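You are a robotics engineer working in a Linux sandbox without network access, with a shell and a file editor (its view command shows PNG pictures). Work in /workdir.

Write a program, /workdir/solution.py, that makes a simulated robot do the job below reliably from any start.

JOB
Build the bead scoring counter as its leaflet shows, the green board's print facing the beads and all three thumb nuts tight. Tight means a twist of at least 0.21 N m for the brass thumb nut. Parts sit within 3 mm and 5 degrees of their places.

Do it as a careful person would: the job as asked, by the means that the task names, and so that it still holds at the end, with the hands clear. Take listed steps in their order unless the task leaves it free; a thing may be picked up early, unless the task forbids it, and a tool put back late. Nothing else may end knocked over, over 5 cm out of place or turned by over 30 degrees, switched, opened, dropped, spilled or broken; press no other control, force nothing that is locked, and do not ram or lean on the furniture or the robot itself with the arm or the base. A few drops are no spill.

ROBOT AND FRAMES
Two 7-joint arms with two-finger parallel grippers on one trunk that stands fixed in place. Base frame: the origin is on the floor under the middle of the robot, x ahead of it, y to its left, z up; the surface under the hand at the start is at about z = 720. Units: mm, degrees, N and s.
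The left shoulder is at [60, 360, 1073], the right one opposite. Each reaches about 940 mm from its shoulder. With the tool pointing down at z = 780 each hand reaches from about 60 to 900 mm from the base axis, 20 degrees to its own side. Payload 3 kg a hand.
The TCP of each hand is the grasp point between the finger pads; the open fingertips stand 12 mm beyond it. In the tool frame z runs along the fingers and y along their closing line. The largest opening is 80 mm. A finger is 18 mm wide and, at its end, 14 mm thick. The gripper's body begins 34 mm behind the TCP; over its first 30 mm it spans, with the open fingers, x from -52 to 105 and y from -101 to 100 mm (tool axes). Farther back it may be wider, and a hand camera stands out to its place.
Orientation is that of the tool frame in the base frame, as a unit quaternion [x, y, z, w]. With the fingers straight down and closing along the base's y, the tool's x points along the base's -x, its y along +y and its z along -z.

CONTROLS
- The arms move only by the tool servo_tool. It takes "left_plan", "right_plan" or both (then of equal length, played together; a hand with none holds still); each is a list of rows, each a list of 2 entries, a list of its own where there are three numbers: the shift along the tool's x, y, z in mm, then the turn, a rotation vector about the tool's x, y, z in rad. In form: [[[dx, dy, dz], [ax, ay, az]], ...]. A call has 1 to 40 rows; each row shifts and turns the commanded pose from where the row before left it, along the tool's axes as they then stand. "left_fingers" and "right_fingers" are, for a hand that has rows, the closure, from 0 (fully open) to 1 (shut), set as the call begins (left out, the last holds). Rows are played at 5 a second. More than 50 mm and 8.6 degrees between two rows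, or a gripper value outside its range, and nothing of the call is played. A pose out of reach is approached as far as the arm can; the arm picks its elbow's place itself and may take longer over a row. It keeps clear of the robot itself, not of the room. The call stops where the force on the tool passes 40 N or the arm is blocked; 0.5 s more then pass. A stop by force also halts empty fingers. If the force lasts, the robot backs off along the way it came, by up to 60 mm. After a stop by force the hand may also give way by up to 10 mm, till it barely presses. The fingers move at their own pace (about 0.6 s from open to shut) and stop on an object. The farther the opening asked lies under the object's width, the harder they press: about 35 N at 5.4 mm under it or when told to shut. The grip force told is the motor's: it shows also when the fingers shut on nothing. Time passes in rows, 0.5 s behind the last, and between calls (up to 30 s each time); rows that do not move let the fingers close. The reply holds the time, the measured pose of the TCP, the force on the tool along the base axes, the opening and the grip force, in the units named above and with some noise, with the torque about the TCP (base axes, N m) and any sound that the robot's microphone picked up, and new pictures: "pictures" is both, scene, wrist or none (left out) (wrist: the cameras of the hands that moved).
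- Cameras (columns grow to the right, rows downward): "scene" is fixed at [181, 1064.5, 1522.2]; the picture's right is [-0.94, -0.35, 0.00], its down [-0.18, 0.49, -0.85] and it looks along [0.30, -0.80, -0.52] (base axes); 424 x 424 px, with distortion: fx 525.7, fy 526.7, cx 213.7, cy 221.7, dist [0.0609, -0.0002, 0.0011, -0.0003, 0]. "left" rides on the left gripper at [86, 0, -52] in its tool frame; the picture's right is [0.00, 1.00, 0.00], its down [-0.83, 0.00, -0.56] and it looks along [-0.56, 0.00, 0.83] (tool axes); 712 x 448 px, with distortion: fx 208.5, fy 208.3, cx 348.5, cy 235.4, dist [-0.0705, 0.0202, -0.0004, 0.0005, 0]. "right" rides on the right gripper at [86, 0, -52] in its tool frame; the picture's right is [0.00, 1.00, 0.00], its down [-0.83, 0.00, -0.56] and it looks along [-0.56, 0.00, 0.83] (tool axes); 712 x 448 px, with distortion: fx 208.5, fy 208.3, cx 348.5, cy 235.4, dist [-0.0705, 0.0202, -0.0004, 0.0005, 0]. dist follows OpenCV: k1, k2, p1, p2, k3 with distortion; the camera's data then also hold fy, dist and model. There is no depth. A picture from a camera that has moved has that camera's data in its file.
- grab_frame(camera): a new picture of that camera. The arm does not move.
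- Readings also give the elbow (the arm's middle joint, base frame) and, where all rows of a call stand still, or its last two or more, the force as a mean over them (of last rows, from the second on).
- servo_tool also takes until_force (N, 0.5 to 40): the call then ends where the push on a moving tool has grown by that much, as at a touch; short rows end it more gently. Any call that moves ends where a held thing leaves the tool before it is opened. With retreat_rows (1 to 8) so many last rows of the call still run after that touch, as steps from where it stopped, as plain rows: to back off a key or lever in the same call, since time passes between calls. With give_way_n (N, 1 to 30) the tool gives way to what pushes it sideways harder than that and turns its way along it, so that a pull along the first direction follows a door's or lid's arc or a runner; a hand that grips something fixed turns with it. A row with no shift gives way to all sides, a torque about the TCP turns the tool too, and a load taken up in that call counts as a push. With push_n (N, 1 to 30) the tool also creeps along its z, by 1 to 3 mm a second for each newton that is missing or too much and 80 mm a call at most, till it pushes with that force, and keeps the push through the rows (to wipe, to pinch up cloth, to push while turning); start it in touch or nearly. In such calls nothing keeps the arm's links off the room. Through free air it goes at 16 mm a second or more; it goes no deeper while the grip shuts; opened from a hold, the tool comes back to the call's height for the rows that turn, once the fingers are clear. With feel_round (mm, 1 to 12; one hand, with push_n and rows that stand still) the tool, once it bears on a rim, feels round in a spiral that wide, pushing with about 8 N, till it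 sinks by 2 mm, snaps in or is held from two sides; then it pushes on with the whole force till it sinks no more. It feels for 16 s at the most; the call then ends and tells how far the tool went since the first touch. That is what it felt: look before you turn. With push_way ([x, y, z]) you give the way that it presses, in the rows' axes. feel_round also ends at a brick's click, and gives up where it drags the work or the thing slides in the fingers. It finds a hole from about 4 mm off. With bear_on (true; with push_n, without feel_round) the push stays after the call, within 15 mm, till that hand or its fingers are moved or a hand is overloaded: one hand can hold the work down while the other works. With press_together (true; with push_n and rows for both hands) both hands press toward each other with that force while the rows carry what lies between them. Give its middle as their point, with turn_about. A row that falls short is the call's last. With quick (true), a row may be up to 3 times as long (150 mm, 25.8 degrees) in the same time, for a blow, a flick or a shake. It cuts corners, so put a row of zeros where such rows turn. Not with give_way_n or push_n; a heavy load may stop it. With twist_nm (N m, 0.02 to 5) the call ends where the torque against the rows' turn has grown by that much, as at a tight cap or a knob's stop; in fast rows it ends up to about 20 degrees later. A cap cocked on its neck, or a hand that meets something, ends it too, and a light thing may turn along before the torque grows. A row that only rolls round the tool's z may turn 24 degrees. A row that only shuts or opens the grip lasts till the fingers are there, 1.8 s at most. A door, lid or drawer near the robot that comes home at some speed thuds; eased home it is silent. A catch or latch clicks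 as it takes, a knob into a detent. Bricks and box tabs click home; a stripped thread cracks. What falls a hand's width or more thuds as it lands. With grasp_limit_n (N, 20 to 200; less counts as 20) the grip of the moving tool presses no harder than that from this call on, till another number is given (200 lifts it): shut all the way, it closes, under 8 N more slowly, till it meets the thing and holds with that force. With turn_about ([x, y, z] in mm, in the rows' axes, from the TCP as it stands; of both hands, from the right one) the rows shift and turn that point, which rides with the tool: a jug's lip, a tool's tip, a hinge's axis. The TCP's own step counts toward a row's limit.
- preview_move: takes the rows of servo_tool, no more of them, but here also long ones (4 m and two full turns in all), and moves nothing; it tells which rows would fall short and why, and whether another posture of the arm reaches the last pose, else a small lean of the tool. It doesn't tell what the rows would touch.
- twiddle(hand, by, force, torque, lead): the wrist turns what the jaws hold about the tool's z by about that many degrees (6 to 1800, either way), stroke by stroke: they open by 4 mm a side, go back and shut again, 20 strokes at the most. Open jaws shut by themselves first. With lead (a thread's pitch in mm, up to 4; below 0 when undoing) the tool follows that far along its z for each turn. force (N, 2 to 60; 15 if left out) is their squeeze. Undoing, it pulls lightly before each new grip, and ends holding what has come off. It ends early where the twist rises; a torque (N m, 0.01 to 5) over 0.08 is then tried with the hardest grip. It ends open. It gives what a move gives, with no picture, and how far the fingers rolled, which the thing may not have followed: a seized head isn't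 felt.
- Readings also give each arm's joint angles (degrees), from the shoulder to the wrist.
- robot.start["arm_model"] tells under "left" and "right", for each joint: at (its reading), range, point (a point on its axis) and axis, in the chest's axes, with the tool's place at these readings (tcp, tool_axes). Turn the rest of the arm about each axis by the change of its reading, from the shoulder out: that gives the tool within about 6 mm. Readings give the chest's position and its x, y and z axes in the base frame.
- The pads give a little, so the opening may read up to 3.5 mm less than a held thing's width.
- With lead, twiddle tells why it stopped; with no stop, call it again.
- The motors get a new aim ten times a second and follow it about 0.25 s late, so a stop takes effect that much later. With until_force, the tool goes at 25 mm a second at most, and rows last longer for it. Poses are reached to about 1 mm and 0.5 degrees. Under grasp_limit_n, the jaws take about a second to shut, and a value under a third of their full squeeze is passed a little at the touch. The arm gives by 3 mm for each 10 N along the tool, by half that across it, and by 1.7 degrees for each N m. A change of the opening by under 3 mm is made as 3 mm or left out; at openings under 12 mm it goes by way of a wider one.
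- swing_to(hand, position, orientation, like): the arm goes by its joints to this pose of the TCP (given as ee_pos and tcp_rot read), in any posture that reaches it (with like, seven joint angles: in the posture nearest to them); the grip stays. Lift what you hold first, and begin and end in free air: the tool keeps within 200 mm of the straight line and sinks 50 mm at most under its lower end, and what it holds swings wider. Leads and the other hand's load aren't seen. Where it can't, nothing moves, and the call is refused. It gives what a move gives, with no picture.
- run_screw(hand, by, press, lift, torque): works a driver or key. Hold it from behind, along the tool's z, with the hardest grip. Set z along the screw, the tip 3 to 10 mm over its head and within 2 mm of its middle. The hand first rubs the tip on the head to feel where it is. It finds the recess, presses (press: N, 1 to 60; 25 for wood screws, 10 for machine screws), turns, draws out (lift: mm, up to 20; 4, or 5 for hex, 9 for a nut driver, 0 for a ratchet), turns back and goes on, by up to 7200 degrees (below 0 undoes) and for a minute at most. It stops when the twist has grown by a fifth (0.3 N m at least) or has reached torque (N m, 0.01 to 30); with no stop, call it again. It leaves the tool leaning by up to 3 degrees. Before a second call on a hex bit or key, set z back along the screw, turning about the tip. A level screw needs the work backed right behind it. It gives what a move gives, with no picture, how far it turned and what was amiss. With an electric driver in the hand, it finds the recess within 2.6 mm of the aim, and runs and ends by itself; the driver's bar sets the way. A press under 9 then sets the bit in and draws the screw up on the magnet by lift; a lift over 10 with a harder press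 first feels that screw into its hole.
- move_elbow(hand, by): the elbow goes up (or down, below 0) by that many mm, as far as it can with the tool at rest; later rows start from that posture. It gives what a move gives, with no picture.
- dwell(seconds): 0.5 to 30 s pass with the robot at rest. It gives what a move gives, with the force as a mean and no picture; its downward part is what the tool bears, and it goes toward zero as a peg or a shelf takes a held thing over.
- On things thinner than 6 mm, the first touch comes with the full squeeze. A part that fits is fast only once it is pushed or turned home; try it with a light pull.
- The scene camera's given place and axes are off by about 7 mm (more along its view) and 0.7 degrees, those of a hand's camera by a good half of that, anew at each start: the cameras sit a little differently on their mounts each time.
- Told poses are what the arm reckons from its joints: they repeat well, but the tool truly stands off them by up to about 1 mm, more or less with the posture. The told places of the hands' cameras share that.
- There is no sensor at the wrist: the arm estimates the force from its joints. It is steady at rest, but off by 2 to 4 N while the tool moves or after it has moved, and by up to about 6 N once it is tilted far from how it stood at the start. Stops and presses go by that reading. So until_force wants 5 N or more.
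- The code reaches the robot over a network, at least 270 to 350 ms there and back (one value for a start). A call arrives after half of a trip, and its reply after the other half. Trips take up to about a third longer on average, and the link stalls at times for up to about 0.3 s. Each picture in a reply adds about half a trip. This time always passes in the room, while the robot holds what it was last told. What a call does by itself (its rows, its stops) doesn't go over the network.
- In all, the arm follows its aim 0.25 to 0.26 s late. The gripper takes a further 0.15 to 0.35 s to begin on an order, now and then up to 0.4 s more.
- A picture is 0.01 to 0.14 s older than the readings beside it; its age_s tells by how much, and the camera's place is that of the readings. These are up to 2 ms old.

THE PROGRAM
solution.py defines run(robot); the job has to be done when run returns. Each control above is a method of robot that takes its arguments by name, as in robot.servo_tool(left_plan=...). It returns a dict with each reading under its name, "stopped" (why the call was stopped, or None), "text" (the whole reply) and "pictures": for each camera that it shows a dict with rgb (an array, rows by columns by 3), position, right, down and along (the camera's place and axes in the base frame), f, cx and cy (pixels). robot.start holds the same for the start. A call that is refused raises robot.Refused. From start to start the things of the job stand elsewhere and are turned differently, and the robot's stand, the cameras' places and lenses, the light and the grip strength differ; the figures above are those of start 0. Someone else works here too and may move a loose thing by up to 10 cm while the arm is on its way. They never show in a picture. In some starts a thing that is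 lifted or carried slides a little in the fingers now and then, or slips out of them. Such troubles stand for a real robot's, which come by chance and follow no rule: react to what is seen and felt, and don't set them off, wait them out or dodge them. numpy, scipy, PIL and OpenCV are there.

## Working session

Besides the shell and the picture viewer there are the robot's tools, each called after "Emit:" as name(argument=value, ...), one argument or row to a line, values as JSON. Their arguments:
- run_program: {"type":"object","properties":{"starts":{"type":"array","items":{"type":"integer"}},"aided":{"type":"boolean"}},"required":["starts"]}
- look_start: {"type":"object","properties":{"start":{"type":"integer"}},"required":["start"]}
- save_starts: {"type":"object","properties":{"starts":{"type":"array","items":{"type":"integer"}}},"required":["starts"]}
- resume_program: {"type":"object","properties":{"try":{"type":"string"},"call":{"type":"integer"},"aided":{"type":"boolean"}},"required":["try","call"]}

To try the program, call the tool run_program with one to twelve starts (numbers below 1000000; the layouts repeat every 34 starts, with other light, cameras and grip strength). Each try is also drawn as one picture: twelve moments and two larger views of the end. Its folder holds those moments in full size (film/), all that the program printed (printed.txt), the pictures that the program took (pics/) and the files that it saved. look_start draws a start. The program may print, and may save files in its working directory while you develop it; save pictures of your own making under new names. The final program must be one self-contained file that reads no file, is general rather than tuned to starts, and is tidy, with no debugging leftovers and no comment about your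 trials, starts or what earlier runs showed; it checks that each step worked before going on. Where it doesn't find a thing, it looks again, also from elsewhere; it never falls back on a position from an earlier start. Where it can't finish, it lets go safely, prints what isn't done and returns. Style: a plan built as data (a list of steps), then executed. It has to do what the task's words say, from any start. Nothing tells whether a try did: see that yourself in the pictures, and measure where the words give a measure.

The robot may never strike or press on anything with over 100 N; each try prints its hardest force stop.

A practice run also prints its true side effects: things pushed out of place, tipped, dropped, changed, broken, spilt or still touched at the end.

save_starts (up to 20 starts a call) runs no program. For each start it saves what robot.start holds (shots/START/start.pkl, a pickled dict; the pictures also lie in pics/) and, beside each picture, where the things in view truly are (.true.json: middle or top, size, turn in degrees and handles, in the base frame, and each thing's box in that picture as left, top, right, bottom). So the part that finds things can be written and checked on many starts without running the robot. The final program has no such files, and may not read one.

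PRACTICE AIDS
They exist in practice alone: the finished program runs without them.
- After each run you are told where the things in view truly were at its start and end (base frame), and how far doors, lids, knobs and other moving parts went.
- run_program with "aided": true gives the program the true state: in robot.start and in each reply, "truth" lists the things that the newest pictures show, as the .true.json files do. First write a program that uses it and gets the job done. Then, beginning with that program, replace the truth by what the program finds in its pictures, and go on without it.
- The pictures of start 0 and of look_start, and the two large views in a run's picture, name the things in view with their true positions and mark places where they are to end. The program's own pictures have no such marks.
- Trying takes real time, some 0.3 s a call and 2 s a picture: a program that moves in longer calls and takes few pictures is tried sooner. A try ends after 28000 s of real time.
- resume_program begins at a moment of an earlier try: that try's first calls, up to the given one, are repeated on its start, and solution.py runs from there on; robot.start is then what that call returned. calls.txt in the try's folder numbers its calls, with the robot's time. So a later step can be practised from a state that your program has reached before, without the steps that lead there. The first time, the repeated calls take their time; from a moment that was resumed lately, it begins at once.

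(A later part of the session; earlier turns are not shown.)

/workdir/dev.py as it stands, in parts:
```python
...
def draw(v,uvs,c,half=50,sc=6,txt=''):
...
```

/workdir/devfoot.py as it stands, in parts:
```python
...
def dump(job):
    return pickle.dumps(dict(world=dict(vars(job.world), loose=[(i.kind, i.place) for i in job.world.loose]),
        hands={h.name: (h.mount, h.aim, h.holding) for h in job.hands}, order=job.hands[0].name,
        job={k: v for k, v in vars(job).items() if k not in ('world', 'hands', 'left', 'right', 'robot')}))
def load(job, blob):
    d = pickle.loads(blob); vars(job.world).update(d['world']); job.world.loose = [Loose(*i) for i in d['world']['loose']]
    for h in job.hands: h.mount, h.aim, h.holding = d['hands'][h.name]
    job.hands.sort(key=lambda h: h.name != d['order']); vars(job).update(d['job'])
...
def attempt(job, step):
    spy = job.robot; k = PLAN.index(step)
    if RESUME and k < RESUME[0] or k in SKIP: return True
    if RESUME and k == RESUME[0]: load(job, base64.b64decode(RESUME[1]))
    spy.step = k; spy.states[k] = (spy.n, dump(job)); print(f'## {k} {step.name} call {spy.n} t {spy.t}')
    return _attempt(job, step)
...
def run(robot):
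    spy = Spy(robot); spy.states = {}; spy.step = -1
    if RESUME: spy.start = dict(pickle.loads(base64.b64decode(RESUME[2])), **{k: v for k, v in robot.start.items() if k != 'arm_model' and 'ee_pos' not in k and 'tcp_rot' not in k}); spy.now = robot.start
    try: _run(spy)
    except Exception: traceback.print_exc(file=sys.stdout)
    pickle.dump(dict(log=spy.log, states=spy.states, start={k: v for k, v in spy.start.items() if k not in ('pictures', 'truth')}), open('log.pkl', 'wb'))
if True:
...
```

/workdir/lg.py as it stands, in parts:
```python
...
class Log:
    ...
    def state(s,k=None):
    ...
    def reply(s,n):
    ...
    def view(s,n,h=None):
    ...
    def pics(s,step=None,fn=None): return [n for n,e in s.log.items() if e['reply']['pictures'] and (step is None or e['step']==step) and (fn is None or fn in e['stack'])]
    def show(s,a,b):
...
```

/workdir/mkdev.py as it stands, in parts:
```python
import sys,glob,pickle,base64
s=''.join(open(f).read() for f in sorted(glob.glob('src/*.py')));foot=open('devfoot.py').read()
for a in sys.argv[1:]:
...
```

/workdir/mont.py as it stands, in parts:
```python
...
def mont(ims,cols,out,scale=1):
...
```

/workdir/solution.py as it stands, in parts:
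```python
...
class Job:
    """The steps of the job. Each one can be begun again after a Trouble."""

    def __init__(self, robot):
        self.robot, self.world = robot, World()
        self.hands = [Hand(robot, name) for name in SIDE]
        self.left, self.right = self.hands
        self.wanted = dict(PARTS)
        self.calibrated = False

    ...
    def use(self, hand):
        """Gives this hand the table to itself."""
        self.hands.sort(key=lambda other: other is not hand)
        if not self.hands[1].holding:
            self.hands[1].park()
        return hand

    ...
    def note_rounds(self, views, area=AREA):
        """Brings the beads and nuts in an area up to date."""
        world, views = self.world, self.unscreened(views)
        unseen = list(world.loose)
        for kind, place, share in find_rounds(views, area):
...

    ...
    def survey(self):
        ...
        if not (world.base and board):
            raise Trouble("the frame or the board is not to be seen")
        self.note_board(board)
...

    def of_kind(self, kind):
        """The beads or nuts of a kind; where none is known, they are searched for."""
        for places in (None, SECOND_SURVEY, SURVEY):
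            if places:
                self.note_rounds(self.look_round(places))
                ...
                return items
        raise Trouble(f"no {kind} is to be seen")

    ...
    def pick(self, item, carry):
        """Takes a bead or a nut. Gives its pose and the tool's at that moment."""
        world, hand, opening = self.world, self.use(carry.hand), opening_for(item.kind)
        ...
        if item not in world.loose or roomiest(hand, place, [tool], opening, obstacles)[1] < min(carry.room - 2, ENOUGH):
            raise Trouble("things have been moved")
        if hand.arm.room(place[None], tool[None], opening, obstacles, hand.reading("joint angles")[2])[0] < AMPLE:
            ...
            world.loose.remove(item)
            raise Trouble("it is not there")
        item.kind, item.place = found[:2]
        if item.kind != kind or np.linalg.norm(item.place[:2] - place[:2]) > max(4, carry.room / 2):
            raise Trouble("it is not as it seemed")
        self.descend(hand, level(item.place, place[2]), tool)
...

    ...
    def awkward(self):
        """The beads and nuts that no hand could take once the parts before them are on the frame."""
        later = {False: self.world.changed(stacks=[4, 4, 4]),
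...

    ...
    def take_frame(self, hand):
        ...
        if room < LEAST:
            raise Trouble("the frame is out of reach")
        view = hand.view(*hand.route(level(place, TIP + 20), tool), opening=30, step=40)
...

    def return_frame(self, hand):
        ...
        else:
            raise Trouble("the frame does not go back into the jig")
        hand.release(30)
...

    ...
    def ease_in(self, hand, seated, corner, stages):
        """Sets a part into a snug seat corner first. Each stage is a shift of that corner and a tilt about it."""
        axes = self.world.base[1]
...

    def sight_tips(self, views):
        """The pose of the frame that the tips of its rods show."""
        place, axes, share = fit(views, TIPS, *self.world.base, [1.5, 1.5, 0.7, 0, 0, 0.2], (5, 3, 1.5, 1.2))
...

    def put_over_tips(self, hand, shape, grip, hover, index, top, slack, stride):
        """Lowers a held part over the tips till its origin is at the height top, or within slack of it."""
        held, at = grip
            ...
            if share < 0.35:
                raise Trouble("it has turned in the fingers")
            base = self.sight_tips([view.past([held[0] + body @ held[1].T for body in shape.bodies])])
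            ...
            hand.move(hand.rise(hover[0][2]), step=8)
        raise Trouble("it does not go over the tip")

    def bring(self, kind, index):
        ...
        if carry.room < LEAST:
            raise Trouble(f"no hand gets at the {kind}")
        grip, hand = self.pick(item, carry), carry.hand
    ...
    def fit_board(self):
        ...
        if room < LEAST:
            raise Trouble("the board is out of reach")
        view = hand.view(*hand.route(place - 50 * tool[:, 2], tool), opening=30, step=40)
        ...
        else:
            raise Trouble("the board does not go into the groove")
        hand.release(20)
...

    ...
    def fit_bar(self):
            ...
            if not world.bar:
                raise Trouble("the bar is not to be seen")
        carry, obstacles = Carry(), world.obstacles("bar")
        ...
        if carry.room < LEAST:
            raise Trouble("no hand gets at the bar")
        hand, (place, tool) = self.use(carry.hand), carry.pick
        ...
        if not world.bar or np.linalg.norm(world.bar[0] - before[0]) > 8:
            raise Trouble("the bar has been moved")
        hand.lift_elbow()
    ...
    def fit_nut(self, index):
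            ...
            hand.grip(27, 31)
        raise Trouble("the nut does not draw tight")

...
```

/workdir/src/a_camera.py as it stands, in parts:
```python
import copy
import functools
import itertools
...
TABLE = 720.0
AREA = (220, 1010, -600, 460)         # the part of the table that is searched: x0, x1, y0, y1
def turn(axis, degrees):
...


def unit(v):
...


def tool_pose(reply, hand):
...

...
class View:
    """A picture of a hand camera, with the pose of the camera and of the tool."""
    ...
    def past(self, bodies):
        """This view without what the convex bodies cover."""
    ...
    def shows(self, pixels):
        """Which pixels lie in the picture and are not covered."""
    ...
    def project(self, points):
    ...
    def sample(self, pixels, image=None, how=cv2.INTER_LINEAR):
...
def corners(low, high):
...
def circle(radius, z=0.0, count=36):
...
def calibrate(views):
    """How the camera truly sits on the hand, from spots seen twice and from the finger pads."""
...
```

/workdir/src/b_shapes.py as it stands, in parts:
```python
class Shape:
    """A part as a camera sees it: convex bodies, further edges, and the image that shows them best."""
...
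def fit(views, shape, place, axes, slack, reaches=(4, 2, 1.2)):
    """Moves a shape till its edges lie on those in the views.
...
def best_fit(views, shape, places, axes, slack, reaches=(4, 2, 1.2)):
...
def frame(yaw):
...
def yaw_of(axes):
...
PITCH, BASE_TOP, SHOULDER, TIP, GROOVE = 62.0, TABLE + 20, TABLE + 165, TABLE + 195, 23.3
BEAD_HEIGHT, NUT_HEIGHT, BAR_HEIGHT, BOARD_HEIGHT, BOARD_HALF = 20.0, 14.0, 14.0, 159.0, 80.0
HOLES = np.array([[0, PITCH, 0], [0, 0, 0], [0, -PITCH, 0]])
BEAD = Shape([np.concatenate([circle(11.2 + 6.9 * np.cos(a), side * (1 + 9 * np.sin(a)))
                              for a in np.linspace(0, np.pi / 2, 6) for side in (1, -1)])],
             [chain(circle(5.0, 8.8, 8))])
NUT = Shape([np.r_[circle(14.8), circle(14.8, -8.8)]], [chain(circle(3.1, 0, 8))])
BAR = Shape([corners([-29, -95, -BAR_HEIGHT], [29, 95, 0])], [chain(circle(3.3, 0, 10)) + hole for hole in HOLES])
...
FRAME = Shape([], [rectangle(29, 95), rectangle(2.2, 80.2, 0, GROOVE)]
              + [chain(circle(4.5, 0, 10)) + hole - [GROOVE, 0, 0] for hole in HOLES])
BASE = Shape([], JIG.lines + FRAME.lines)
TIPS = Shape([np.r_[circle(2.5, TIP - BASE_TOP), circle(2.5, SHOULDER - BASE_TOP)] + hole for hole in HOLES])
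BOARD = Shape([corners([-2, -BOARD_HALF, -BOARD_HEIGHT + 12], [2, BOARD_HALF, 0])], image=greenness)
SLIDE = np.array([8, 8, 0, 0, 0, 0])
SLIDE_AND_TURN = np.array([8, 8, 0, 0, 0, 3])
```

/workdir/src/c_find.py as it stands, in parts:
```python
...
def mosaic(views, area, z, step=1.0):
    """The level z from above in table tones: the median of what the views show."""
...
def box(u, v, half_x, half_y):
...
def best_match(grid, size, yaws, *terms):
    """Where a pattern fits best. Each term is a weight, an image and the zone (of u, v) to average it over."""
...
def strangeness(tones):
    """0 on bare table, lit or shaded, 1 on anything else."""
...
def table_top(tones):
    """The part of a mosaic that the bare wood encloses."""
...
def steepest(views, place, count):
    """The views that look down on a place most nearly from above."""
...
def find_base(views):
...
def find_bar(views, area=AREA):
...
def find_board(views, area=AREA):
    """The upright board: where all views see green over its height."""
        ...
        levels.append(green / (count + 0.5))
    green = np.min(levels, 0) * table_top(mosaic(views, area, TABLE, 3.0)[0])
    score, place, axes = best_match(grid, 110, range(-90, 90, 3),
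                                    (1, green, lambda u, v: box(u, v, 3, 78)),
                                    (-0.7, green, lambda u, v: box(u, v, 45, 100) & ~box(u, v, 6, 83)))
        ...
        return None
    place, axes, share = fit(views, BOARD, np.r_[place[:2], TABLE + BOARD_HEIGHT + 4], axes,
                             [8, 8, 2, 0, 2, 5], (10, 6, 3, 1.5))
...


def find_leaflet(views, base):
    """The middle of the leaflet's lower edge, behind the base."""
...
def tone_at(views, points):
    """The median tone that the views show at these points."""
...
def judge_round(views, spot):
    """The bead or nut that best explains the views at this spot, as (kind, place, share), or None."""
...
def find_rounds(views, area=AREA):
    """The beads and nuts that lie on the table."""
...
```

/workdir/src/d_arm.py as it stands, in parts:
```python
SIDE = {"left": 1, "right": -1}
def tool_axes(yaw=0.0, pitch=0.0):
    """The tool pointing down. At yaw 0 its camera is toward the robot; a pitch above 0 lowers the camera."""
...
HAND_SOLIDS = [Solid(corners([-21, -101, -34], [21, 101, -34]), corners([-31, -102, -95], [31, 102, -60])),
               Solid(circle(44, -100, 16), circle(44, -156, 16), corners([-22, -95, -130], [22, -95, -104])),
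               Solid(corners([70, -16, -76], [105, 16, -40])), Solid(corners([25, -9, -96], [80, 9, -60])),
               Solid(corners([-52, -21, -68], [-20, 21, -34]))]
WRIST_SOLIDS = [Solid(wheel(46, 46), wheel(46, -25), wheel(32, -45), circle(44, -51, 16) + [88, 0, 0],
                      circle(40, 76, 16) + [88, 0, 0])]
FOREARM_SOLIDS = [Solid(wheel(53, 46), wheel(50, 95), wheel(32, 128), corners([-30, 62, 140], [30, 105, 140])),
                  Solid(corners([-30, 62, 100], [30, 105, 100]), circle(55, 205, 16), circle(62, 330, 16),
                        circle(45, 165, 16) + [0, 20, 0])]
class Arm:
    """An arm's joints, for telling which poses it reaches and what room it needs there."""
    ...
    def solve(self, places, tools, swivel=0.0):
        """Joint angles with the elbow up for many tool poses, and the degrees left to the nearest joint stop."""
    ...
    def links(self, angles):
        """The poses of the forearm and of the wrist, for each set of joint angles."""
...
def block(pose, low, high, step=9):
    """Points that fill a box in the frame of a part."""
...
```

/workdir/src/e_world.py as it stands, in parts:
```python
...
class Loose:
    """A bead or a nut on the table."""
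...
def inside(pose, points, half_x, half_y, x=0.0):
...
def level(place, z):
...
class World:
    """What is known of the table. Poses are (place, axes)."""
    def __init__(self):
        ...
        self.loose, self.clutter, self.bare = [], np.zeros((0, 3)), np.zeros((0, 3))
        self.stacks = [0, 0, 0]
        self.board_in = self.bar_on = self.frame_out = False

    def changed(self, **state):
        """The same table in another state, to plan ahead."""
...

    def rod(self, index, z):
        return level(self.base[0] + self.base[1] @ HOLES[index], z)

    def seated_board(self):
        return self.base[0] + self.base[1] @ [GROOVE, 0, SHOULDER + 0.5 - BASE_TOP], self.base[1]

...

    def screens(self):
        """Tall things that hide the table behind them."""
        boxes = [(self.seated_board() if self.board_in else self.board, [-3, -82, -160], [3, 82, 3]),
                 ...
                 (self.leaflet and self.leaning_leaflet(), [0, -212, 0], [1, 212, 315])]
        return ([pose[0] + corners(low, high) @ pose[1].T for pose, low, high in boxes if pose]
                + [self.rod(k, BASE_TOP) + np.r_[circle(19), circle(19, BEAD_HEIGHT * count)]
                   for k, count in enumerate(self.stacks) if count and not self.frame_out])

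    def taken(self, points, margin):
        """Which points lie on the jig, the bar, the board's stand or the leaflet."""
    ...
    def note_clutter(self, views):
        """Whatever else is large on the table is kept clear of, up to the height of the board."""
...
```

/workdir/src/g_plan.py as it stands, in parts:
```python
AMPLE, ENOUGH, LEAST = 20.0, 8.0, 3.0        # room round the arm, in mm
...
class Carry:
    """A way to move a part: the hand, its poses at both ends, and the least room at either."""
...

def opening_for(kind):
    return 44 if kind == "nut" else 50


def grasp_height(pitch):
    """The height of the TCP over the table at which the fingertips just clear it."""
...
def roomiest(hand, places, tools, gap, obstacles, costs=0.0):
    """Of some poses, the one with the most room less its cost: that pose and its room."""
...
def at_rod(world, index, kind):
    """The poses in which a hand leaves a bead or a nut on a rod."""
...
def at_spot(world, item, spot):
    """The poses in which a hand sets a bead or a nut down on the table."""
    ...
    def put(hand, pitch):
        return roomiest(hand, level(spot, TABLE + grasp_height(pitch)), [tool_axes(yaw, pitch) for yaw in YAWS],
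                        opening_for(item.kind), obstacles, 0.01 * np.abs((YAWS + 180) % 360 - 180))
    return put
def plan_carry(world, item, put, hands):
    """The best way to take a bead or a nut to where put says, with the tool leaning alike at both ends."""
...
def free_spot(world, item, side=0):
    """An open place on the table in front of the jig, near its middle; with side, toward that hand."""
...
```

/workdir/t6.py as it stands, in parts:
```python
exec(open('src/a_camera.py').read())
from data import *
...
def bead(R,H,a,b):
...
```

View /workdir/v/b.png

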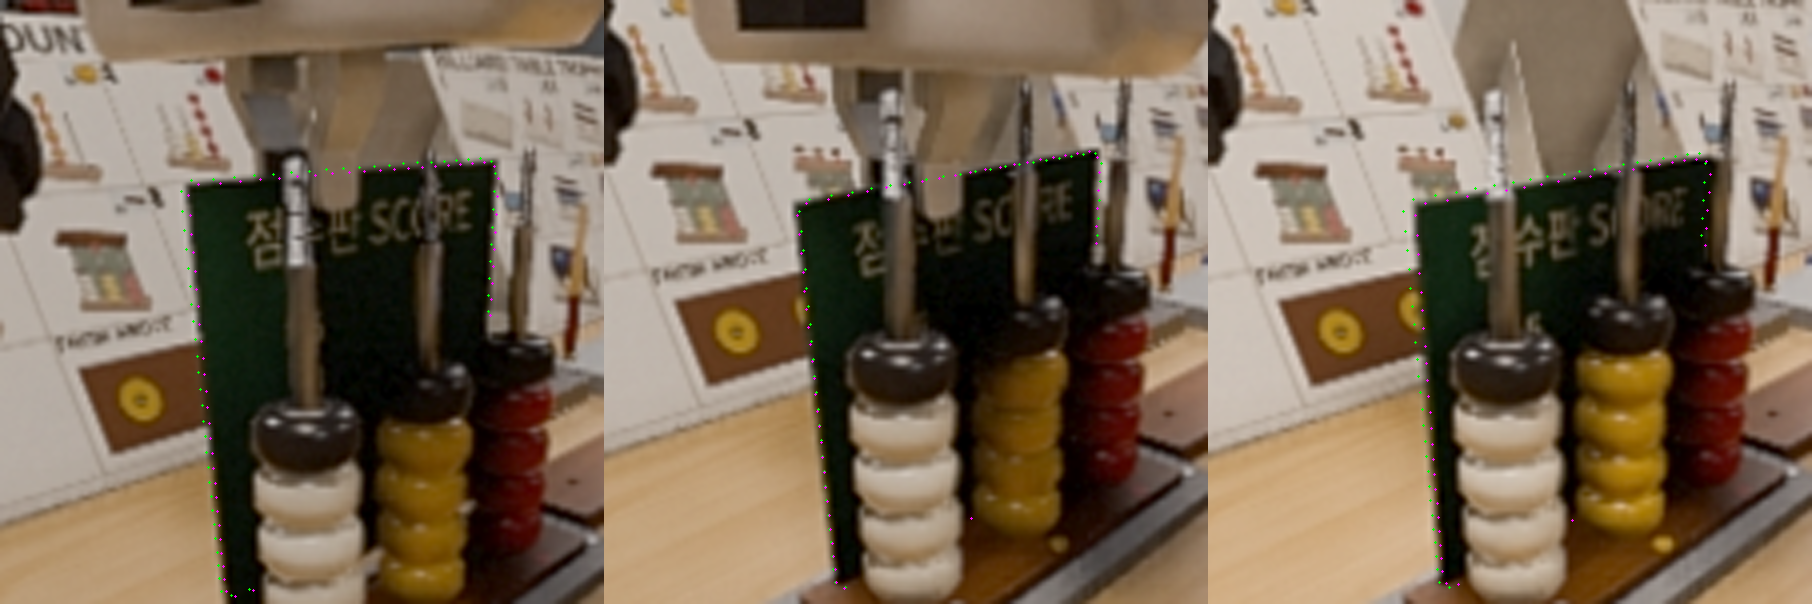

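```bash
cd /workdir && cat > t20.py <<'EOF'
from lg import *
L=Log('017_start0');W,_=L.state(18)
ims=[]
for k in range(2,17):
    n=L.pics(k)[-1];v=L.view(n);idx=(k-2)//4 if k<14 else k-14;cnt=(k-2)%4+1 if k<14 else 5
    sh=[fit([v.past([W.rod(idx,BASE_TOP+20*c-28)+BEAD.bodies[0],W.rod(idx,BASE_TOP)+np.r_[circle(5),circle(5,175)]])],BEAD,W.rod(idx,BASE_TOP+20*c-10),np.eye(3),[.5,.5,.3,0,0,0],(1.5,))[2] for c in range(1,7)]
    print(k,cnt,np.round(sh,2),np.argmax(sh)+1==cnt)
    c=v.project(W.rod(idx,790));ims.append(draw(v,[],c,45,3))
mont(ims,5,'v/b.png')
EOF
python t20.py
```

```text
2 1 [0.62 0.   0.33 0.24 0.2  0.01] True
3 2 [0.25 1.   0.11 0.04 0.04 0.01] True
4 3 [0.12 0.11 1.   0.25 0.05 0.02] True
5 4 [0.   0.22 0.2  0.6  0.08 0.08] True
6 1 [1.   0.1  0.2  0.06 0.   0.  ] True
7 2 [0.33 0.4  0.1  0.01 0.   0.  ] True
8 3 [0.3  0.3  0.7  0.08 0.   0.  ] True
9 4 [0.22 0.11 0.4  0.82 0.   0.  ] True
10 1 [0.56 0.1  0.35 0.05 0.08 0.09] True
11 2 [0.15 0.5  0.4  0.07 0.2  0.18] True
12 3 [0.14 0.11 1.   0.   0.28 0.08] True
13 4 [0.39 0.3  0.09 0.58 0.05 0.07] True
14 5 [0.11 0.01 0.11 0.2  1.   0.  ] True
15 5 [0.3  0.2  0.3  0.08 0.75 0.  ] True
16 5 [0.03 0.22 0.22 0.27 1.   0.12] True
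```

View /workdir/v/b.png

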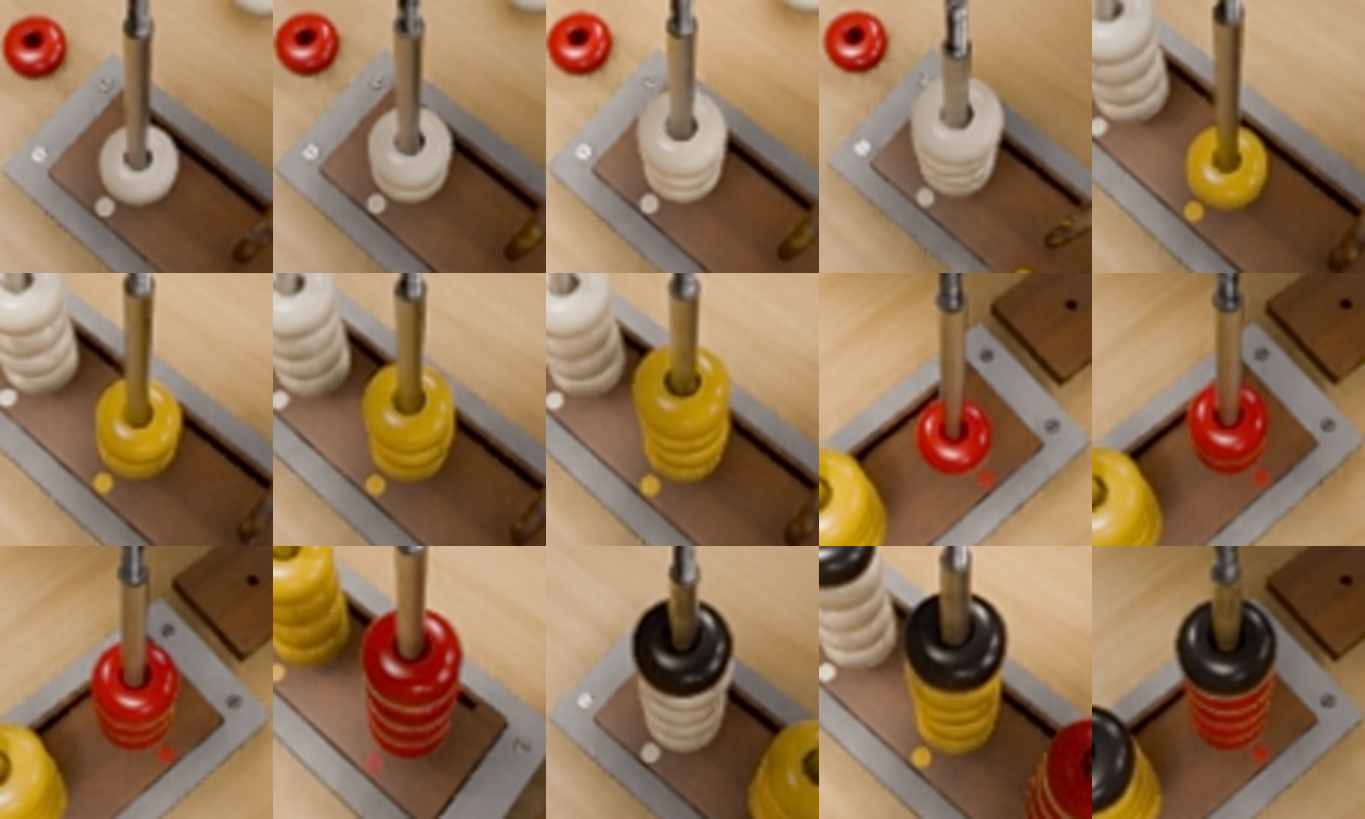

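```bash
cd /workdir
grep -h -o "stop[^]]*" runs/00[3-9]*/printed.txt runs/01[0-6]*/printed.txt | sed 's/[0-9.]\+/N/g' | cut -c1-170 | sort | uniq -c | sort -rn | head; head -8 runs/010_start0/printed.txt | cut -c1-250; cat e7.py e8.py | head -60; python - <<'EOF'
import pickle
d=pickle.load(open('runs/017_start0/log.pkl','rb'))
print({e['reply']['stopped'] for e in d['log']});print(d['log'][100]['reply']['text']);print({k for e in d['log'] for k in e['reply']})
EOF
```

```text
     48 stop None ["right joints allow a turn about the tool's z of: [N, -N
     10 stopped in row N (left hand): the force on the tool changed by as much as was asked; the commanded pose now lies on the row's line, as far along as the tool got"
      3 stopped in row N (right hand): the arm was blocked (forearm on something outside); the commanded pose is now the measured one [N, N, N
      3 stopped in row N (right hand): the arm was blocked (forearm on something outside); the commanded pose is now the measured one [N, -N, N
      2 stopped in row N (right hand): the force on the tool passed its limit at N N (the readings are from after the stop); the commanded pose is now the measured one [N, N, N
      2 stopped in row N (right hand): the force on the tool passed its limit at N N (the readings are from after the stop); the commanded pose is now the measured one [N, -N, N
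      2 stopped in row N (right hand): the force on the tool passed its limit at N N (the readings are from after the stop); the commanded pose is now the measured one [-N, -N, -
      2 stopped in row N (right hand): the force on the tool changed by as much as was asked; the commanded pose now lies on the row's line, as far along as the tool got"
      2 stopped in row N (right hand): the force on the tool changed by as much as was asked; the commanded pose now lies on the row's line, as far along as the tool got [N, N, N
      2 stopped in row N (right hand): the arm was blocked (forearm on something outside); the commanded pose is now the measured one [-N, N, N
1 servo_tool r t 266.8 [650.9, 11.5, 911.5] e [ 0.   0.1  0.   0.1 -0.  -0.6] F [-1.0, 0.5, -1.3] T [-0.31, -0.31, -0.02] gap 48.2 0.1 ["right joints allow a turn about the tool's z of: [80.0, -290.0]"]
2 servo_tool r t 271.5 [651.4, 11.7, 911.4] e [ 0.5  0.2 -0.1 -0.2 -0.3 -0.6] F [-0.7, 0.2, -0.4] T [-0.17, -0.13, 0.11] gap 48.2 0.0 ["right joints allow a turn about the tool's z of: [230.0, -140.0]"]
3 servo_tool r t 273.4 [651.3, 11.1, 911.3] e [ 0.4 -0.4 -0.2 -0.  -0.3 -0.9] F [-0.8, -1.3, -0.7] T [-0.06, -0.08, 0.02] gap 28.5 35.3 ["right joints allow a turn about the tool's z of: [230.0, -140.0]"]
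0 123.3 0.01 28.3 None []
1 121.8 0.29 28.2 None []
2 120.2 0.59 28.2 None []
3 118.2 0.5 28.2 None []
4 116.2 0.47 28.2 None []
def run(robot):
    x=X(robot); h='right'
    x.free=False
    p,R=x.pose(h)
    x.go(h,(p+[0,0,-1.5],R))
    x.still(h,3,fingers=1,grasp_limit_n=200,pictures='wrist')
    def yaw(): 
        R=x.pose(h)[1]; return np.degrees(np.arctan2(-R[1,0],-R[0,0]))
    for k in range(22):
        r=robot.servo_tool(right_plan=[[[0,0,0],[0,0,np.radians(1 if k<10 else 2)]]]*1+[[[0,0,0],[0,0,0]]]*3); x.r=r
        print(k,round(yaw(),1),r['right_wrist_torque'],r['right_force'],r['right_finger_gap'],r['stopped'],r['text'].split('\n')[-3][:5],[l for l in r['text'].split('\n') if 'sound' in l])
    x.pic(h)
def run(robot):
    x=X(robot); h='right'
    x.free=False
    x.still(h,1,fingers=.4)
    p,R=x.pose(h)
    x.go(h,(p,down(-24+150)))
    x.still(h,3,fingers=1,grasp_limit_n=200,pictures='wrist')
    def yaw(): 
        R=x.pose(h)[1]; return np.degrees(np.arctan2(-R[1,0],-R[0,0]))
    for k in range(40):
        r=robot.servo_tool(right_plan=[[[0,0,0],[0,0,np.radians(2 if k<10 else 4)]]]*1+[[[0,0,0],[0,0,0]]]*1); x.r=r
        print(k,round(yaw(),1),r['right_wrist_torque'][2],r['right_finger_gap'],r['stopped'],[l for l in r['text'].split('\n') if not l.startswith(('left','right','chest','time_s'))])
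    x.pic(h)
{None, "stopped in row 11 (right hand): the force on the tool changed by as much as was asked; the commanded pose now lies on the row's line, as far along as the tool got"}
time_s: 342.7
left_ee_pos: [648.9, 75.0, 984.8]
left_tcp_rot: [-0.341, 0.931, -0.044, -0.121]
left_force: [-0.5, -0.2, 2.4]
left_mean force: [-0.38, -0.04, 2.54]
left_wrist_torque: [0.01, 0.19, -0.02]
left_finger_gap: 43.8
left_gripper_force: 0.1
left_joint angles: [21.6, 27.0, 1.0, 92.9, 13.7, 67.7, 56.7]
left_elbow: [261.0, 279.1, 1317.0]
right_ee_pos: [429.6, -429.0, 1019.7]
right_tcp_rot: [-0.002, 1.0, -0.001, 0.005]
right_force: [-0.6, -0.9, 0.1]
right_mean force: [-0.52, -0.87, 0.16]
right_wrist_torque: [0.2, -0.11, -0.01]
right_finger_gap: 44.1
right_gripper_force: 0.1
right_joint angles: [3.8, -27.8, -14.4, 154.0, -8.4, 52.9, -4.2]
right_elbow: [-15.0, -386.0, 1390.0]
left joints allow a turn about the tool's z of: [300.0, -70.0]
chest position: [0.1, -0.0, 1072.9]
chest axes: [[1.0, 0.0, 0.0], [0.0, 1.0, 0.0], [0.0, 0.0, 1.0]]
{'left_ee_pos', 'text', 'right_finger_gap', 'right_mean force', 'right_tcp_rot', "right joints allow a turn about the tool's z of", 'pictures', 'stopped', 'right_gripper_force', 'right_wrist_torque', 'stopped in row 11 (right hand)', 'left_gripper_force', 'left_force', 'right_joint angles', 'left_mean force', 'jpg', 'chest position', 'time_s', 'left_tcp_rot', 'chest axes', 'right_elbow', 'right_force', 'left_finger_gap', 'heard', 'left_joint angles', 'right_ee_pos', 'left_elbow', 'left_wrist_torque', "left joints allow a turn about the tool's z of"}
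```

```bash
cd /workdir && python - <<'EOF'
import re
def sub(path, old, new, count=1):
    s=open(path).read(); assert old in s, (path, old); open(path,'w').write(s.replace(old,new,count))
sub('src/a_camera.py','import copy\n','import contextlib\nimport copy\n')
sub('src/c_find.py','''    green = np.min(levels, 0) * table_top(mosaic(views, area, TABLE, 3.0)[0])
    score, place, axes = best_match(grid, 110, range(-90, 90, 3),
                                    (1, green, lambda u, v: box(u, v, 3, 78)),''','''    green, top = np.min(levels, 0), table_top(mosaic(views, area, TABLE, 3.0)[0])
    score, place, axes = best_match(grid, 110, range(-90, 90, 3),
                                    (1, green * ndimage.binary_erosion(top, iterations=10),
                                     lambda u, v: box(u, v, 3, 78)),''')
sub('src/b_shapes.py','''BOARD = Shape([corners([-2, -BOARD_HALF, -BOARD_HEIGHT + 12], [2, BOARD_HALF, 0])], image=greenness)
''','''BOARD = Shape([corners([-2, -BOARD_HALF, -BOARD_HEIGHT + 12], [2, BOARD_HALF, 0])])
GREEN_BOARD = Shape(BOARD.bodies, image=greenness)
''')
sub('src/c_find.py','fit(views, BOARD, np.r_','fit(views, GREEN_BOARD, np.r_')
sub('src/e_world.py','[GROOVE, 0, SHOULDER + 0.5 - BASE_TOP]','[GROOVE, 0, SHOULDER - 1.3 - BASE_TOP]')
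sub('src/e_world.py','''    def screens(self):
        """Tall things that hide the table behind them."""''','''    def bead_columns(self):
        return [self.rod(k, BASE_TOP) + np.r_[circle(19), circle(19, BEAD_HEIGHT * count + 1)]
                for k, count in enumerate(self.stacks) if count and not self.frame_out]

    def screens(self):
        """Tall things that hide the table behind them."""''')
sub('src/e_world.py','''        return ([pose[0] + corners(low, high) @ pose[1].T for pose, low, high in boxes if pose]
                + [self.rod(k, BASE_TOP) + np.r_[circle(19), circle(19, BEAD_HEIGHT * count)]
                   for k, count in enumerate(self.stacks) if count and not self.frame_out])
''','''        return [pose[0] + corners(low, high) @ pose[1].T for pose, low, high in boxes if pose] + self.bead_columns()
''')
sub('src/e_world.py','''        self.stacks = [0, 0, 0]
''','''        self.stacks, self.nuts_on = [0, 0, 0], [False, False, False]
''')
sub('src/g_plan.py','''def opening_for(kind):
    return 44 if kind == "nut" else 50


''','')
s=open('src/g_plan.py').read().replace('opening_for(item.kind)','GRIPS[item.kind].opening');open('src/g_plan.py','w').write(s)
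open('src/c_find.py','a').write('''

def bead_evidence(view, top, colour):
    """How well the edges and the colour bear out that the stack on a rod ends with this bead."""
    rod = level(top, BASE_TOP) + np.r_[circle(5), circle(5, TIP - BASE_TOP)]
    view = view.past([top - [0, 0, BEAD_HEIGHT - 1] + BEAD.bodies[0], rod])
    share = fit([view], BEAD, top, np.eye(3), [0.5, 0.5, 0.3, 0, 0, 0], (1.5,))[2]
    return share, tone_at([view], top + circle(13, 8))


def print_share(view, board):
    """The part of the board's upper face, as this view shows it, that is covered with light print."""
    pixels = view.project(block(board, [0, -70, -45], [0, 70, -8], 1.0))
    light = view.sample(pixels, view.tone)[view.shows(pixels), 0]
    return np.mean(light > np.percentile(light, 25) + 0.5) if len(light) > 500 else 0.0
''')
EOF
cat > src/f_hand.py <<'EOF'


TRAVEL = TABLE + 265        # at this height of the TCP a hand clears everything on the table
STILL = [[0, 0, 0], [0, 0, 0]]
UP = np.array([0.0, 0.0, 1.0])


class Trouble(Exception):
    """A step did not go as it should."""


@dataclass
class Grip:
    """For a kind of part: how far the fingers open round it, and between which widths they shut on it."""
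    opening: float
    least: float
    most: float


GRIPS = {"nut": Grip(44, 27, 31), "bar": Grip(74, 55, 60.5), "board": Grip(26, 2, 6), "frame": Grip(30, 6, 11),
         **dict.fromkeys(("white", "yellow", "red", "black"), Grip(50, 32.5, 37))}


@dataclass
class Load:
    """A part in the fingers: its pose and the tool's at one moment, and the tool's where it was taken."""
    kind: str
    part: tuple
    tool: tuple
    origin: tuple


def carried(pose, before, after):
    """Where a pose goes when it rides along from one pose to another."""
    spin = after[1] @ before[1].T
    return after[0] + spin @ (pose[0] - before[0]), spin @ pose[1]


def degrees_between(axes, other):
    return np.degrees(Rotation.from_matrix(axes.T @ other).magnitude())


def lean_and_yaw(tool):
    """A tool's orientation as a yaw followed by a lean (a rotation vector in degrees)."""
    axis = np.cross(UP, -tool[:, 2])
    lean = unit(axis + 1e-12) * np.degrees(np.arctan2(np.linalg.norm(axis), -tool[2, 2]))
    return lean, yaw_of(-turn(lean, -1) @ tool)


class Hand:
    """One arm with its gripper and its camera."""

    def __init__(self, robot, name):
        self.robot, self.name, self.arm = robot, name, Arm(robot.start, name)
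        self.reply, self.mount = robot.start, np.zeros(6)
        self.aim = self.pose
        self.load = self.lost = None

    @property
    def pose(self):
        return tool_pose(self.reply, self.name)

    @property
    def gap(self):
        return self.reading("finger_gap")

    @property
    def part(self):
        """The pose of the part in the fingers."""
        return carried(self.load.part, self.load.tool, self.pose)

    @part.setter
    def part(self, pose):
        self.load.part, self.load.tool = pose, self.pose

    def pose_for(self, goal):
        """Where the tool stands when the part in the fingers is at the goal."""
        return carried(self.load.tool, self.load.part, goal)

    def reading(self, name):
        return self.reply[f"{self.name}_{name}"]

    def play(self, rows, opening=None, look=False, **options):
        """Plays rows. Tells whether a touch or a twist that the options ask for has ended them."""
        if opening is not None:
            options[self.name + "_fingers"] = float(np.clip(1 - opening / 80, 0, 1))
        try:
            for first in range(0, len(rows), 40):
                options[self.name + "_plan"] = rows[first:first + 40]
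                self.reply = self.robot.servo_tool(pictures="wrist" if look and first + 40 >= len(rows) else "none",
                                                   **options)
                if self.reply["stopped"]:
                    break
        except self.robot.Refused as refusal:
            self.aim = self.pose
            raise Trouble(refusal) from None
        (place, tool), (aim, aim_tool), stop = self.pose, self.aim, self.reply["stopped"] or ""
        short = np.linalg.norm(place - aim) > 4 or degrees_between(tool, aim_tool) > 3
        pull = 1 if stop or short else 0.15
        self.aim = (aim + pull * (place - aim),
                    Rotation.from_rotvec(pull * Rotation.from_matrix(tool @ aim_tool.T).as_rotvec()).as_matrix()
                    @ aim_tool)
        if self.load and self.gap < 0.7 * GRIPS[self.load.kind].least:
            self.load, self.lost = None, self.load.kind
            raise Trouble("it has slipped out of the fingers")
        if "as much as was asked" in stop or ("twist_nm" in options and ("torque" in stop or "twist" in stop)):
            return True
        if stop or (short and "until_force" not in options):
            raise Trouble(stop or "the arm fell short")
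        return False

    def move(self, *poses, step=30, angle=8.4, rest=0, **options):
        """Goes through the poses in rows of at most step (mm) and angle (degrees), then rests for some rows."""
        rows = []
        for place, tool in poses:
            start, axes = self.aim
            spin = Rotation.from_matrix(axes.T @ tool).as_rotvec()
            count = int(np.ceil(max(np.linalg.norm(place - start) / step, np.degrees(np.linalg.norm(spin)) / angle, 1)))
            for _ in range(count):
                rows.append([((place - start) @ axes / count).tolist(), (spin / count).tolist()])
                axes = axes @ Rotation.from_rotvec(spin / count).as_matrix()
            self.aim = np.array(place, float), tool
        return self.play(rows + [STILL] * rest, **options)

    def view(self, *poses, **options):
        """Goes through the poses and takes a picture at the last."""
        self.move(*poses, rest=2, look=True, **options)
        return View(self.reply, self.name, self.mount)

    def route(self, place, tool, height=TRAVEL):
        """Poses that lead up, over and down to a pose, turning the way round that the wrist allows."""
        start, axes = self.aim
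        height = max(height, place[2])
        ends = level(start, max(start[2], height)), level(place, height)
        (lean, yaw), (new_lean, new_yaw) = lean_and_yaw(axes), lean_and_yaw(tool)
        bearing = [np.degrees(np.arctan2(*(end - self.arm.points[0])[1::-1])) for end in ends]
        roll = self.arm.solve(ends[1][None], tool[None])[0][0, 6] - self.reading("joint angles")[6]
        expected = bearing[1] - bearing[0] + self.arm.side * roll
        swing = (new_yaw - yaw - expected + 180) % 360 - 180 + expected
        count = max(np.linalg.norm(ends[1] - ends[0]) / 45, np.hypot(swing, np.linalg.norm(new_lean - lean)) / 8, 1)
        over = [(ends[0] + k * (ends[1] - ends[0]), turn(lean + k * (new_lean - lean), 1) @ tool_axes(yaw + k * swing))
                for k in np.linspace(0, 1, int(np.ceil(count)) + 1)]
        return over + [(place, tool)] * bool(place[2] < height)

    def rise(self, z=TRAVEL):
        """The pose straight above the hand."""
        return level(self.aim[0], max(z, self.aim[0][2])), self.aim[1]

    def descend(self, place, tool):
        self.move((place, tool), step=5, until_force=8)
        if self.pose[0][2] > place[2] + 2.5:
            raise Trouble("the hand has met something")

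    def roll_left(self, way):
        """How many degrees the wrist can still roll: clockwise from above for way 1, the other way for -1."""
        sign = -way * self.arm.side
        return sign * (self.arm.range[6, int(sign > 0)] - self.reading("joint angles")[6]) - 12

    def roll(self, degrees, sink=0.0, **options):
        count = int(abs(degrees) // 20) + 1
        poses = [(self.aim[0] - k * sink * UP, self.aim[1] @ frame(k * degrees)) for k in np.arange(1, count + 1) / count]
        return self.move(*poses, angle=21, **options)

    def lift_elbow(self):
        """Takes up the posture that the plans reckon with, the tool staying where it is."""
        place, tool = self.aim
        angles = self.arm.solve(place[None], tool[None])[0][0]
        if abs(self.reading("joint angles")[2]) > 3:
            try:
                self.reply = self.robot.swing_to(hand=self.name, position=place.tolist(), like=angles.tolist(),
                                                 orientation=Rotation.from_matrix(tool).as_quat().tolist())
            except self.robot.Refused:
                self.reply = self.robot.move_elbow(hand=self.name, by=100)
            self.aim = self.pose

    def grip(self, kind):
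        """Shuts the fingers, and lets go again if what they hold is not as wide as it should be."""
        self.move(rest=2, opening=0)
        width = self.gap
        if not GRIPS[kind].least < width < GRIPS[kind].most:
            self.move(rest=1, opening=GRIPS[kind].opening)
            raise Trouble(f"the fingers shut to {width:.1f} mm")

    def carry(self, kind, part):
        self.load = Load(kind, part, self.pose, self.pose)

    def release(self, opening):
        self.load = None
        self.move(rest=2, opening=opening)

    def withdraw(self):
        """Goes straight up, with open fingers unless they carry something."""
        with contextlib.suppress(Trouble):
            self.move(rest=3)
        if not self.load:
            self.move(rest=1, opening=max(self.gap + 10 * (self.reading("gripper_force") > 5), 26))
        self.move(self.rise(self.aim[0][2] + 30 * (self.aim[0][2] < TRAVEL - 30)), step=5)
        self.move(self.rise(), step=20)

    def park(self):
        place = np.array([430, 430 * self.arm.side, TABLE + 300])
        if np.linalg.norm(self.aim[0] - place) > 20:
            self.move(*self.route(place, tool_axes()), step=48)
EOF
cat > src/h_job.py <<'EOF'


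PARTS = {"white": 4, "yellow": 4, "red": 4, "black": 3, "nut": 3}
HOME_ROD = {"white": 0, "yellow": 1, "red": 2}
# Where each hand looks from: x, y toward its own side, height over the table, yaw to that side, pitch.
SURVEY = [(500, 220, 300, 0, -15), (730, 220, 280, 0, -10), (690, 100, 270, 60, 0), (690, 100, 270, -60, 0),
          (690, 100, 270, -130, 0), (600, 0, 265, -20, 20), (540, 30, 280, 0, -15)]
SECOND_SURVEY = [(450, 330, 300, -40, 0), (450, 0, 270, 0, -25), (730, 150, 270, -170, 0), (730, 330, 270, -150, 0)]
# Offsets that are tried in turn where a part lands beside its seat.
SEARCH = [(0, 0), (1, 0), (-1, 0), (0.5, 0.9), (-0.5, -0.9), (-0.5, 0.9), (0.5, -0.9), (2, 0), (-2, 0),
          (1.5, 0.9), (-1.5, -0.9), (-1.5, 0.9), (1.5, -0.9), (0, 1.8), (0, -1.8)]
IN_PADS = np.array([0.3, 3, 1.5, 4, 0, 0.2])        # how a part can lie between the pads, its x across them
BOARD_TRAVEL = TIP + BOARD_HEIGHT + 15
THREAD = 0.8                                        # mm a turn
TIGHT = 0.4                                         # N m: the 0.21 asked for, and a reserve for the reading's error


def square(centre, reach):
    return centre[0] - reach, centre[0] + reach, centre[1] - reach, centre[1] + reach


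class Job:
    """The steps of the job. Each one can be begun again after a Trouble."""

    def __init__(self, robot):
        self.robot, self.world = robot, World()
        self.hands = [Hand(robot, name) for name in SIDE]
        self.calibrated = self.retrying = False
        self.board_goal = None

    # Looking

    def other(self, hand):
        return next(other for other in self.hands if other is not hand)

    def holder(self, kind):
        return next((hand for hand in self.hands if hand.load and hand.load.kind == kind), None)

    def free_hands(self):
        return [hand for hand in self.hands if not hand.load]

    def use(self, hand):
        """Gives this hand the table to itself."""
        self.hands = [hand, self.other(hand)]
        if not self.hands[1].load:
            self.hands[1].park()
        return hand

    def look_round(self, places):
        views = []
        for hand in self.free_hands():
            side, own = self.use(hand).arm.side, []
            for x, y, z, yaw, pitch in places:
                own.append(hand.view(*hand.route(np.array([x, side * y, TABLE + z]), tool_axes(side * yaw, pitch)),
                                     opening=80, step=48))
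            if not self.calibrated:
                hand.mount = calibrate(own)
            views += own
        self.calibrated = True
        return views

    def front_view(self, hand):
        """Takes a hand to where its camera faces the frame from close by."""
        base, options = self.world.base, list(itertools.product((20, 35, 50), (40, 30, 20)))
        aims = [base[1] @ frame(-hand.arm.side * yaw) for yaw, _ in options]
        pose, _ = roomiest(hand, [level(base[0], TABLE + 145) - 115 * axes[:, 0] for axes in aims],
                           [axes @ tool_axes(0, pitch) for axes, (_, pitch) in zip(aims, options)], 80,
                           self.world.obstacles(), np.arange(len(options)))
        behind = pose[0] - 90 * unit(level(pose[0], 0) - level(base[0], 0)) * -1, pose[1]
        return hand.view(*hand.route(*behind), pose, opening=80, step=40)

    def leave_front(self, hand):
        hand.move((hand.aim[0] - 90 * unit(level(self.world.base[0] - hand.aim[0], 0)), hand.aim[1]))
        hand.park()

    def unscreened(self, views):
        return [view.past(self.world.screens()) for view in views]

    def note_rounds(self, views, area=AREA):
        """Brings the beads and nuts in an area up to date."""
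        world, views = self.world, self.unscreened(views)
        unseen = list(world.loose)
        for kind, place, share in find_rounds(views, area):
            known = [item for item in unseen if np.linalg.norm(item.place[:2] - place[:2]) < 15]
            if known:
                unseen.remove(known[0])
                if np.linalg.norm(known[0].place[:2] - place[:2]) > 4 and share > 0.6:
                    known[0].kind, known[0].place = kind, place
            elif share > 0.55 and not world.taken(place, 0):
                world.loose.append(Loose(kind, place))
        for item in unseen:
            face = level(item.place, TABLE + 15) + circle(10)
            near = [view for view in steepest(views, item.place, 3) if view.shows(view.project(face)).all()]
            if (near and area[0] < item.place[0] < area[1] and area[2] < item.place[1] < area[3]
                    and strangeness(tone_at(near, face)) < 0.2 and not judge_round(near, item.place)):
                world.loose.remove(item)

    def note_board(self, board):
        self.world.board = board
        if not inside(self.world.base, board[0], 43.5, 116):
            self.world.stand = level(board[0], TABLE + 20), frame(yaw_of(board[1]))

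    def survey(self):
        world, views = self.world, self.look_round(SURVEY)
        if self.retrying:
            views += self.look_round(SECOND_SURVEY)
        world.base, board = find_base(views), find_board(views)
        if not (world.base and board):
            raise Trouble("the frame or the board is not to be seen")
        self.note_board(board)
        world.bar, world.leaflet = find_bar(self.unscreened(views)), find_leaflet(self.unscreened(views), world.base)
        if not (world.bar and world.leaflet):
            raise Trouble("the bar or the leaflet is not to be seen")
        world.note_clutter(self.unscreened(views))
        self.note_rounds(views)
        if any(len(world.of_kind(kind)) < count for kind, count in PARTS.items()):
            self.note_rounds(self.look_round(SECOND_SURVEY))

    def search(self, kind):
        """The beads or nuts of a kind; where none is known, they are looked for."""
        for places in (SURVEY, SECOND_SURVEY):
            if not self.world.of_kind(kind):
                self.note_rounds(self.look_round(places))
        if not self.world.of_kind(kind):
            raise Trouble(f"no {kind} is to be seen")
        return self.world.of_kind(kind)

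    # Moving parts on the table

    def pick(self, item, carry):
        """Takes a bead or a nut."""
        world, hand, kind = self.world, self.use(carry.hand), item.kind
        (place, tool), opening = carry.pick, GRIPS[kind].opening
        view = hand.view(*hand.route(level(place, TRAVEL), tool), opening=opening, step=48)
        self.note_rounds([view], square(place, 140))
        place, obstacles = level(item.place, place[2]), world.obstacles(item)
        if item not in world.loose or roomiest(hand, place, [tool], opening, obstacles)[1] < min(carry.room - 2, ENOUGH):
            raise Trouble("things have been moved")
        if hand.arm.room(place[None], tool[None], opening, obstacles, hand.reading("joint angles")[2])[0] < AMPLE:
            hand.lift_elbow()
        found = judge_round([hand.view((place + 55 * UP, tool))], place)
        if not found:
            world.loose.remove(item)
            raise Trouble("it is not there")
        item.kind, item.place = found[:2]
        if item.kind != kind or np.linalg.norm(item.place[:2] - place[:2]) > max(4, carry.room / 2):
            raise Trouble("it is not as it seemed")
        hand.descend(level(item.place, place[2]), tool)
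        hand.grip(kind)
        hand.carry(kind, (level(hand.pose[0], item.place[2]), frame(lean_and_yaw(tool)[1] + 90)))
        world.loose.remove(item)
        return hand

    def set_down(self, hand, place, tool):
        """Lowers what the hand holds till it stands, and lets go."""
        world, kind = self.world, hand.load.kind
        hand.move(*hand.route(level(place, BOARD_TRAVEL if kind == "board" else TRAVEL), tool), step=30)
        hand.move((place + 25 * UP, tool), step=20)
        hand.move((place - UP, tool), step=2, until_force=6)
        part = hand.part
        hand.release(GRIPS[kind].opening)
        if kind == "bar":
            world.bar = level(part[0], TABLE + BAR_HEIGHT), frame(yaw_of(part[1]))
        elif kind in PARTS:
            world.loose.append(Loose(kind, level(part[0], TABLE + (NUT_HEIGHT if kind == "nut" else BEAD_HEIGHT / 2))))
        self.note_rounds([hand.view(hand.rise())], square(place, 60))

    def awkward(self):
        """The beads and nuts that no hand could take once the parts before them are on the frame."""
        later = {False: self.world.changed(stacks=[4, 4, 4]),
                 True: self.world.changed(stacks=[5, 5, 5], board_in=True, bar_on=True)}
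        return [item for item in self.world.loose for world in [later[item.kind == "nut"]]
                if plan_carry(world, item, at_rod(world, HOME_ROD.get(item.kind, 1), item.kind), self.hands).room < ENOUGH
                and plan_shift(world, item, self.hands).room < ENOUGH]

    def clear_awkward(self):
        self.bring_into_open(self.awkward())

    def bring_into_open(self, items):
        """Sets parts down in front of the jig; for those behind the rods, one hand holds the frame away."""
        world = self.world
        while items:
            holder, hands = self.holder("frame"), self.free_hands()
            carry, item = best_shift(world, items, [hands])
            if carry.room < ENOUGH and not holder and not world.board_in:
                freed = best_shift(world.changed(frame_out=True), items, [[hand] for hand in hands])[0]
                if freed.room > max(LEAST, carry.room + 2):
                    self.take_frame(self.other(freed.hand))
                    continue
            if carry.room >= LEAST:
                self.set_down(self.pick(item, carry), *carry.put)
                items = [other for other in items if other is not item and other in world.loose]
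            elif holder:
                self.return_frame(holder)
            else:
                break
        if self.holder("frame"):
            self.return_frame(self.holder("frame"))

    def take_frame(self, hand):
        world, opening = self.world, GRIPS["frame"].opening
        tools = [tool_axes(yaw, pitch) for pitch in (0, -10, -20) for yaw in (0, 180, 90, 270)]
        (place, tool), room = roomiest(self.use(hand), world.rod(1, SHOULDER + 1), tools, opening,
                                       world.obstacles(0, 1, 2), 0.3 * np.arange(len(tools)))
        if room < LEAST:
            raise Trouble("the frame is out of reach")
        base = self.sight_tips(hand.view(*hand.route(level(place, TIP + 20), tool), opening=opening, step=40))
        hand.descend(level(base[0], place[2]), tool)
        hand.grip("frame")
        hand.carry("frame", world.base)
        world.frame_out = True
        hand.move(hand.rise(place[2] + 20), step=2)
        hand.move(hand.rise(), (np.array([430, 330 * hand.arm.side, TRAVEL]), tool), step=20)

    def return_frame(self, hand):
        world, (place, tool) = self.world, hand.load.origin
        self.use(hand).move((level(place, TRAVEL), tool), step=20)
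        corner = world.base[0] + world.base[1] @ [29, 95, -20]
        for x, y in SEARCH[:7]:
            hand.part = sight_hanging_frame(hand.view((place + 25 * UP, tool), step=10), hand.part)
            seated = hand.pose_for(world.base)
            self.ease_in(hand, seated, corner + [x, y, 0], [
                ((-3, -3, 17), (-1.4, 4.5, 0)), ((-3, -3, 9), (-1.4, 4.5, 0)), ((2, 2, 9), (-1.4, 4.5, 0)),
                ((1.5, 1.5, 9), (0, 0, 0)), ((0, 0, -3), (0, 0, 0))])
            if hand.pose[0][2] < seated[0][2] + 4:
                break
            hand.move(hand.rise(place[2] + 25), step=4)
        else:
            raise Trouble("the frame does not go back into the jig")
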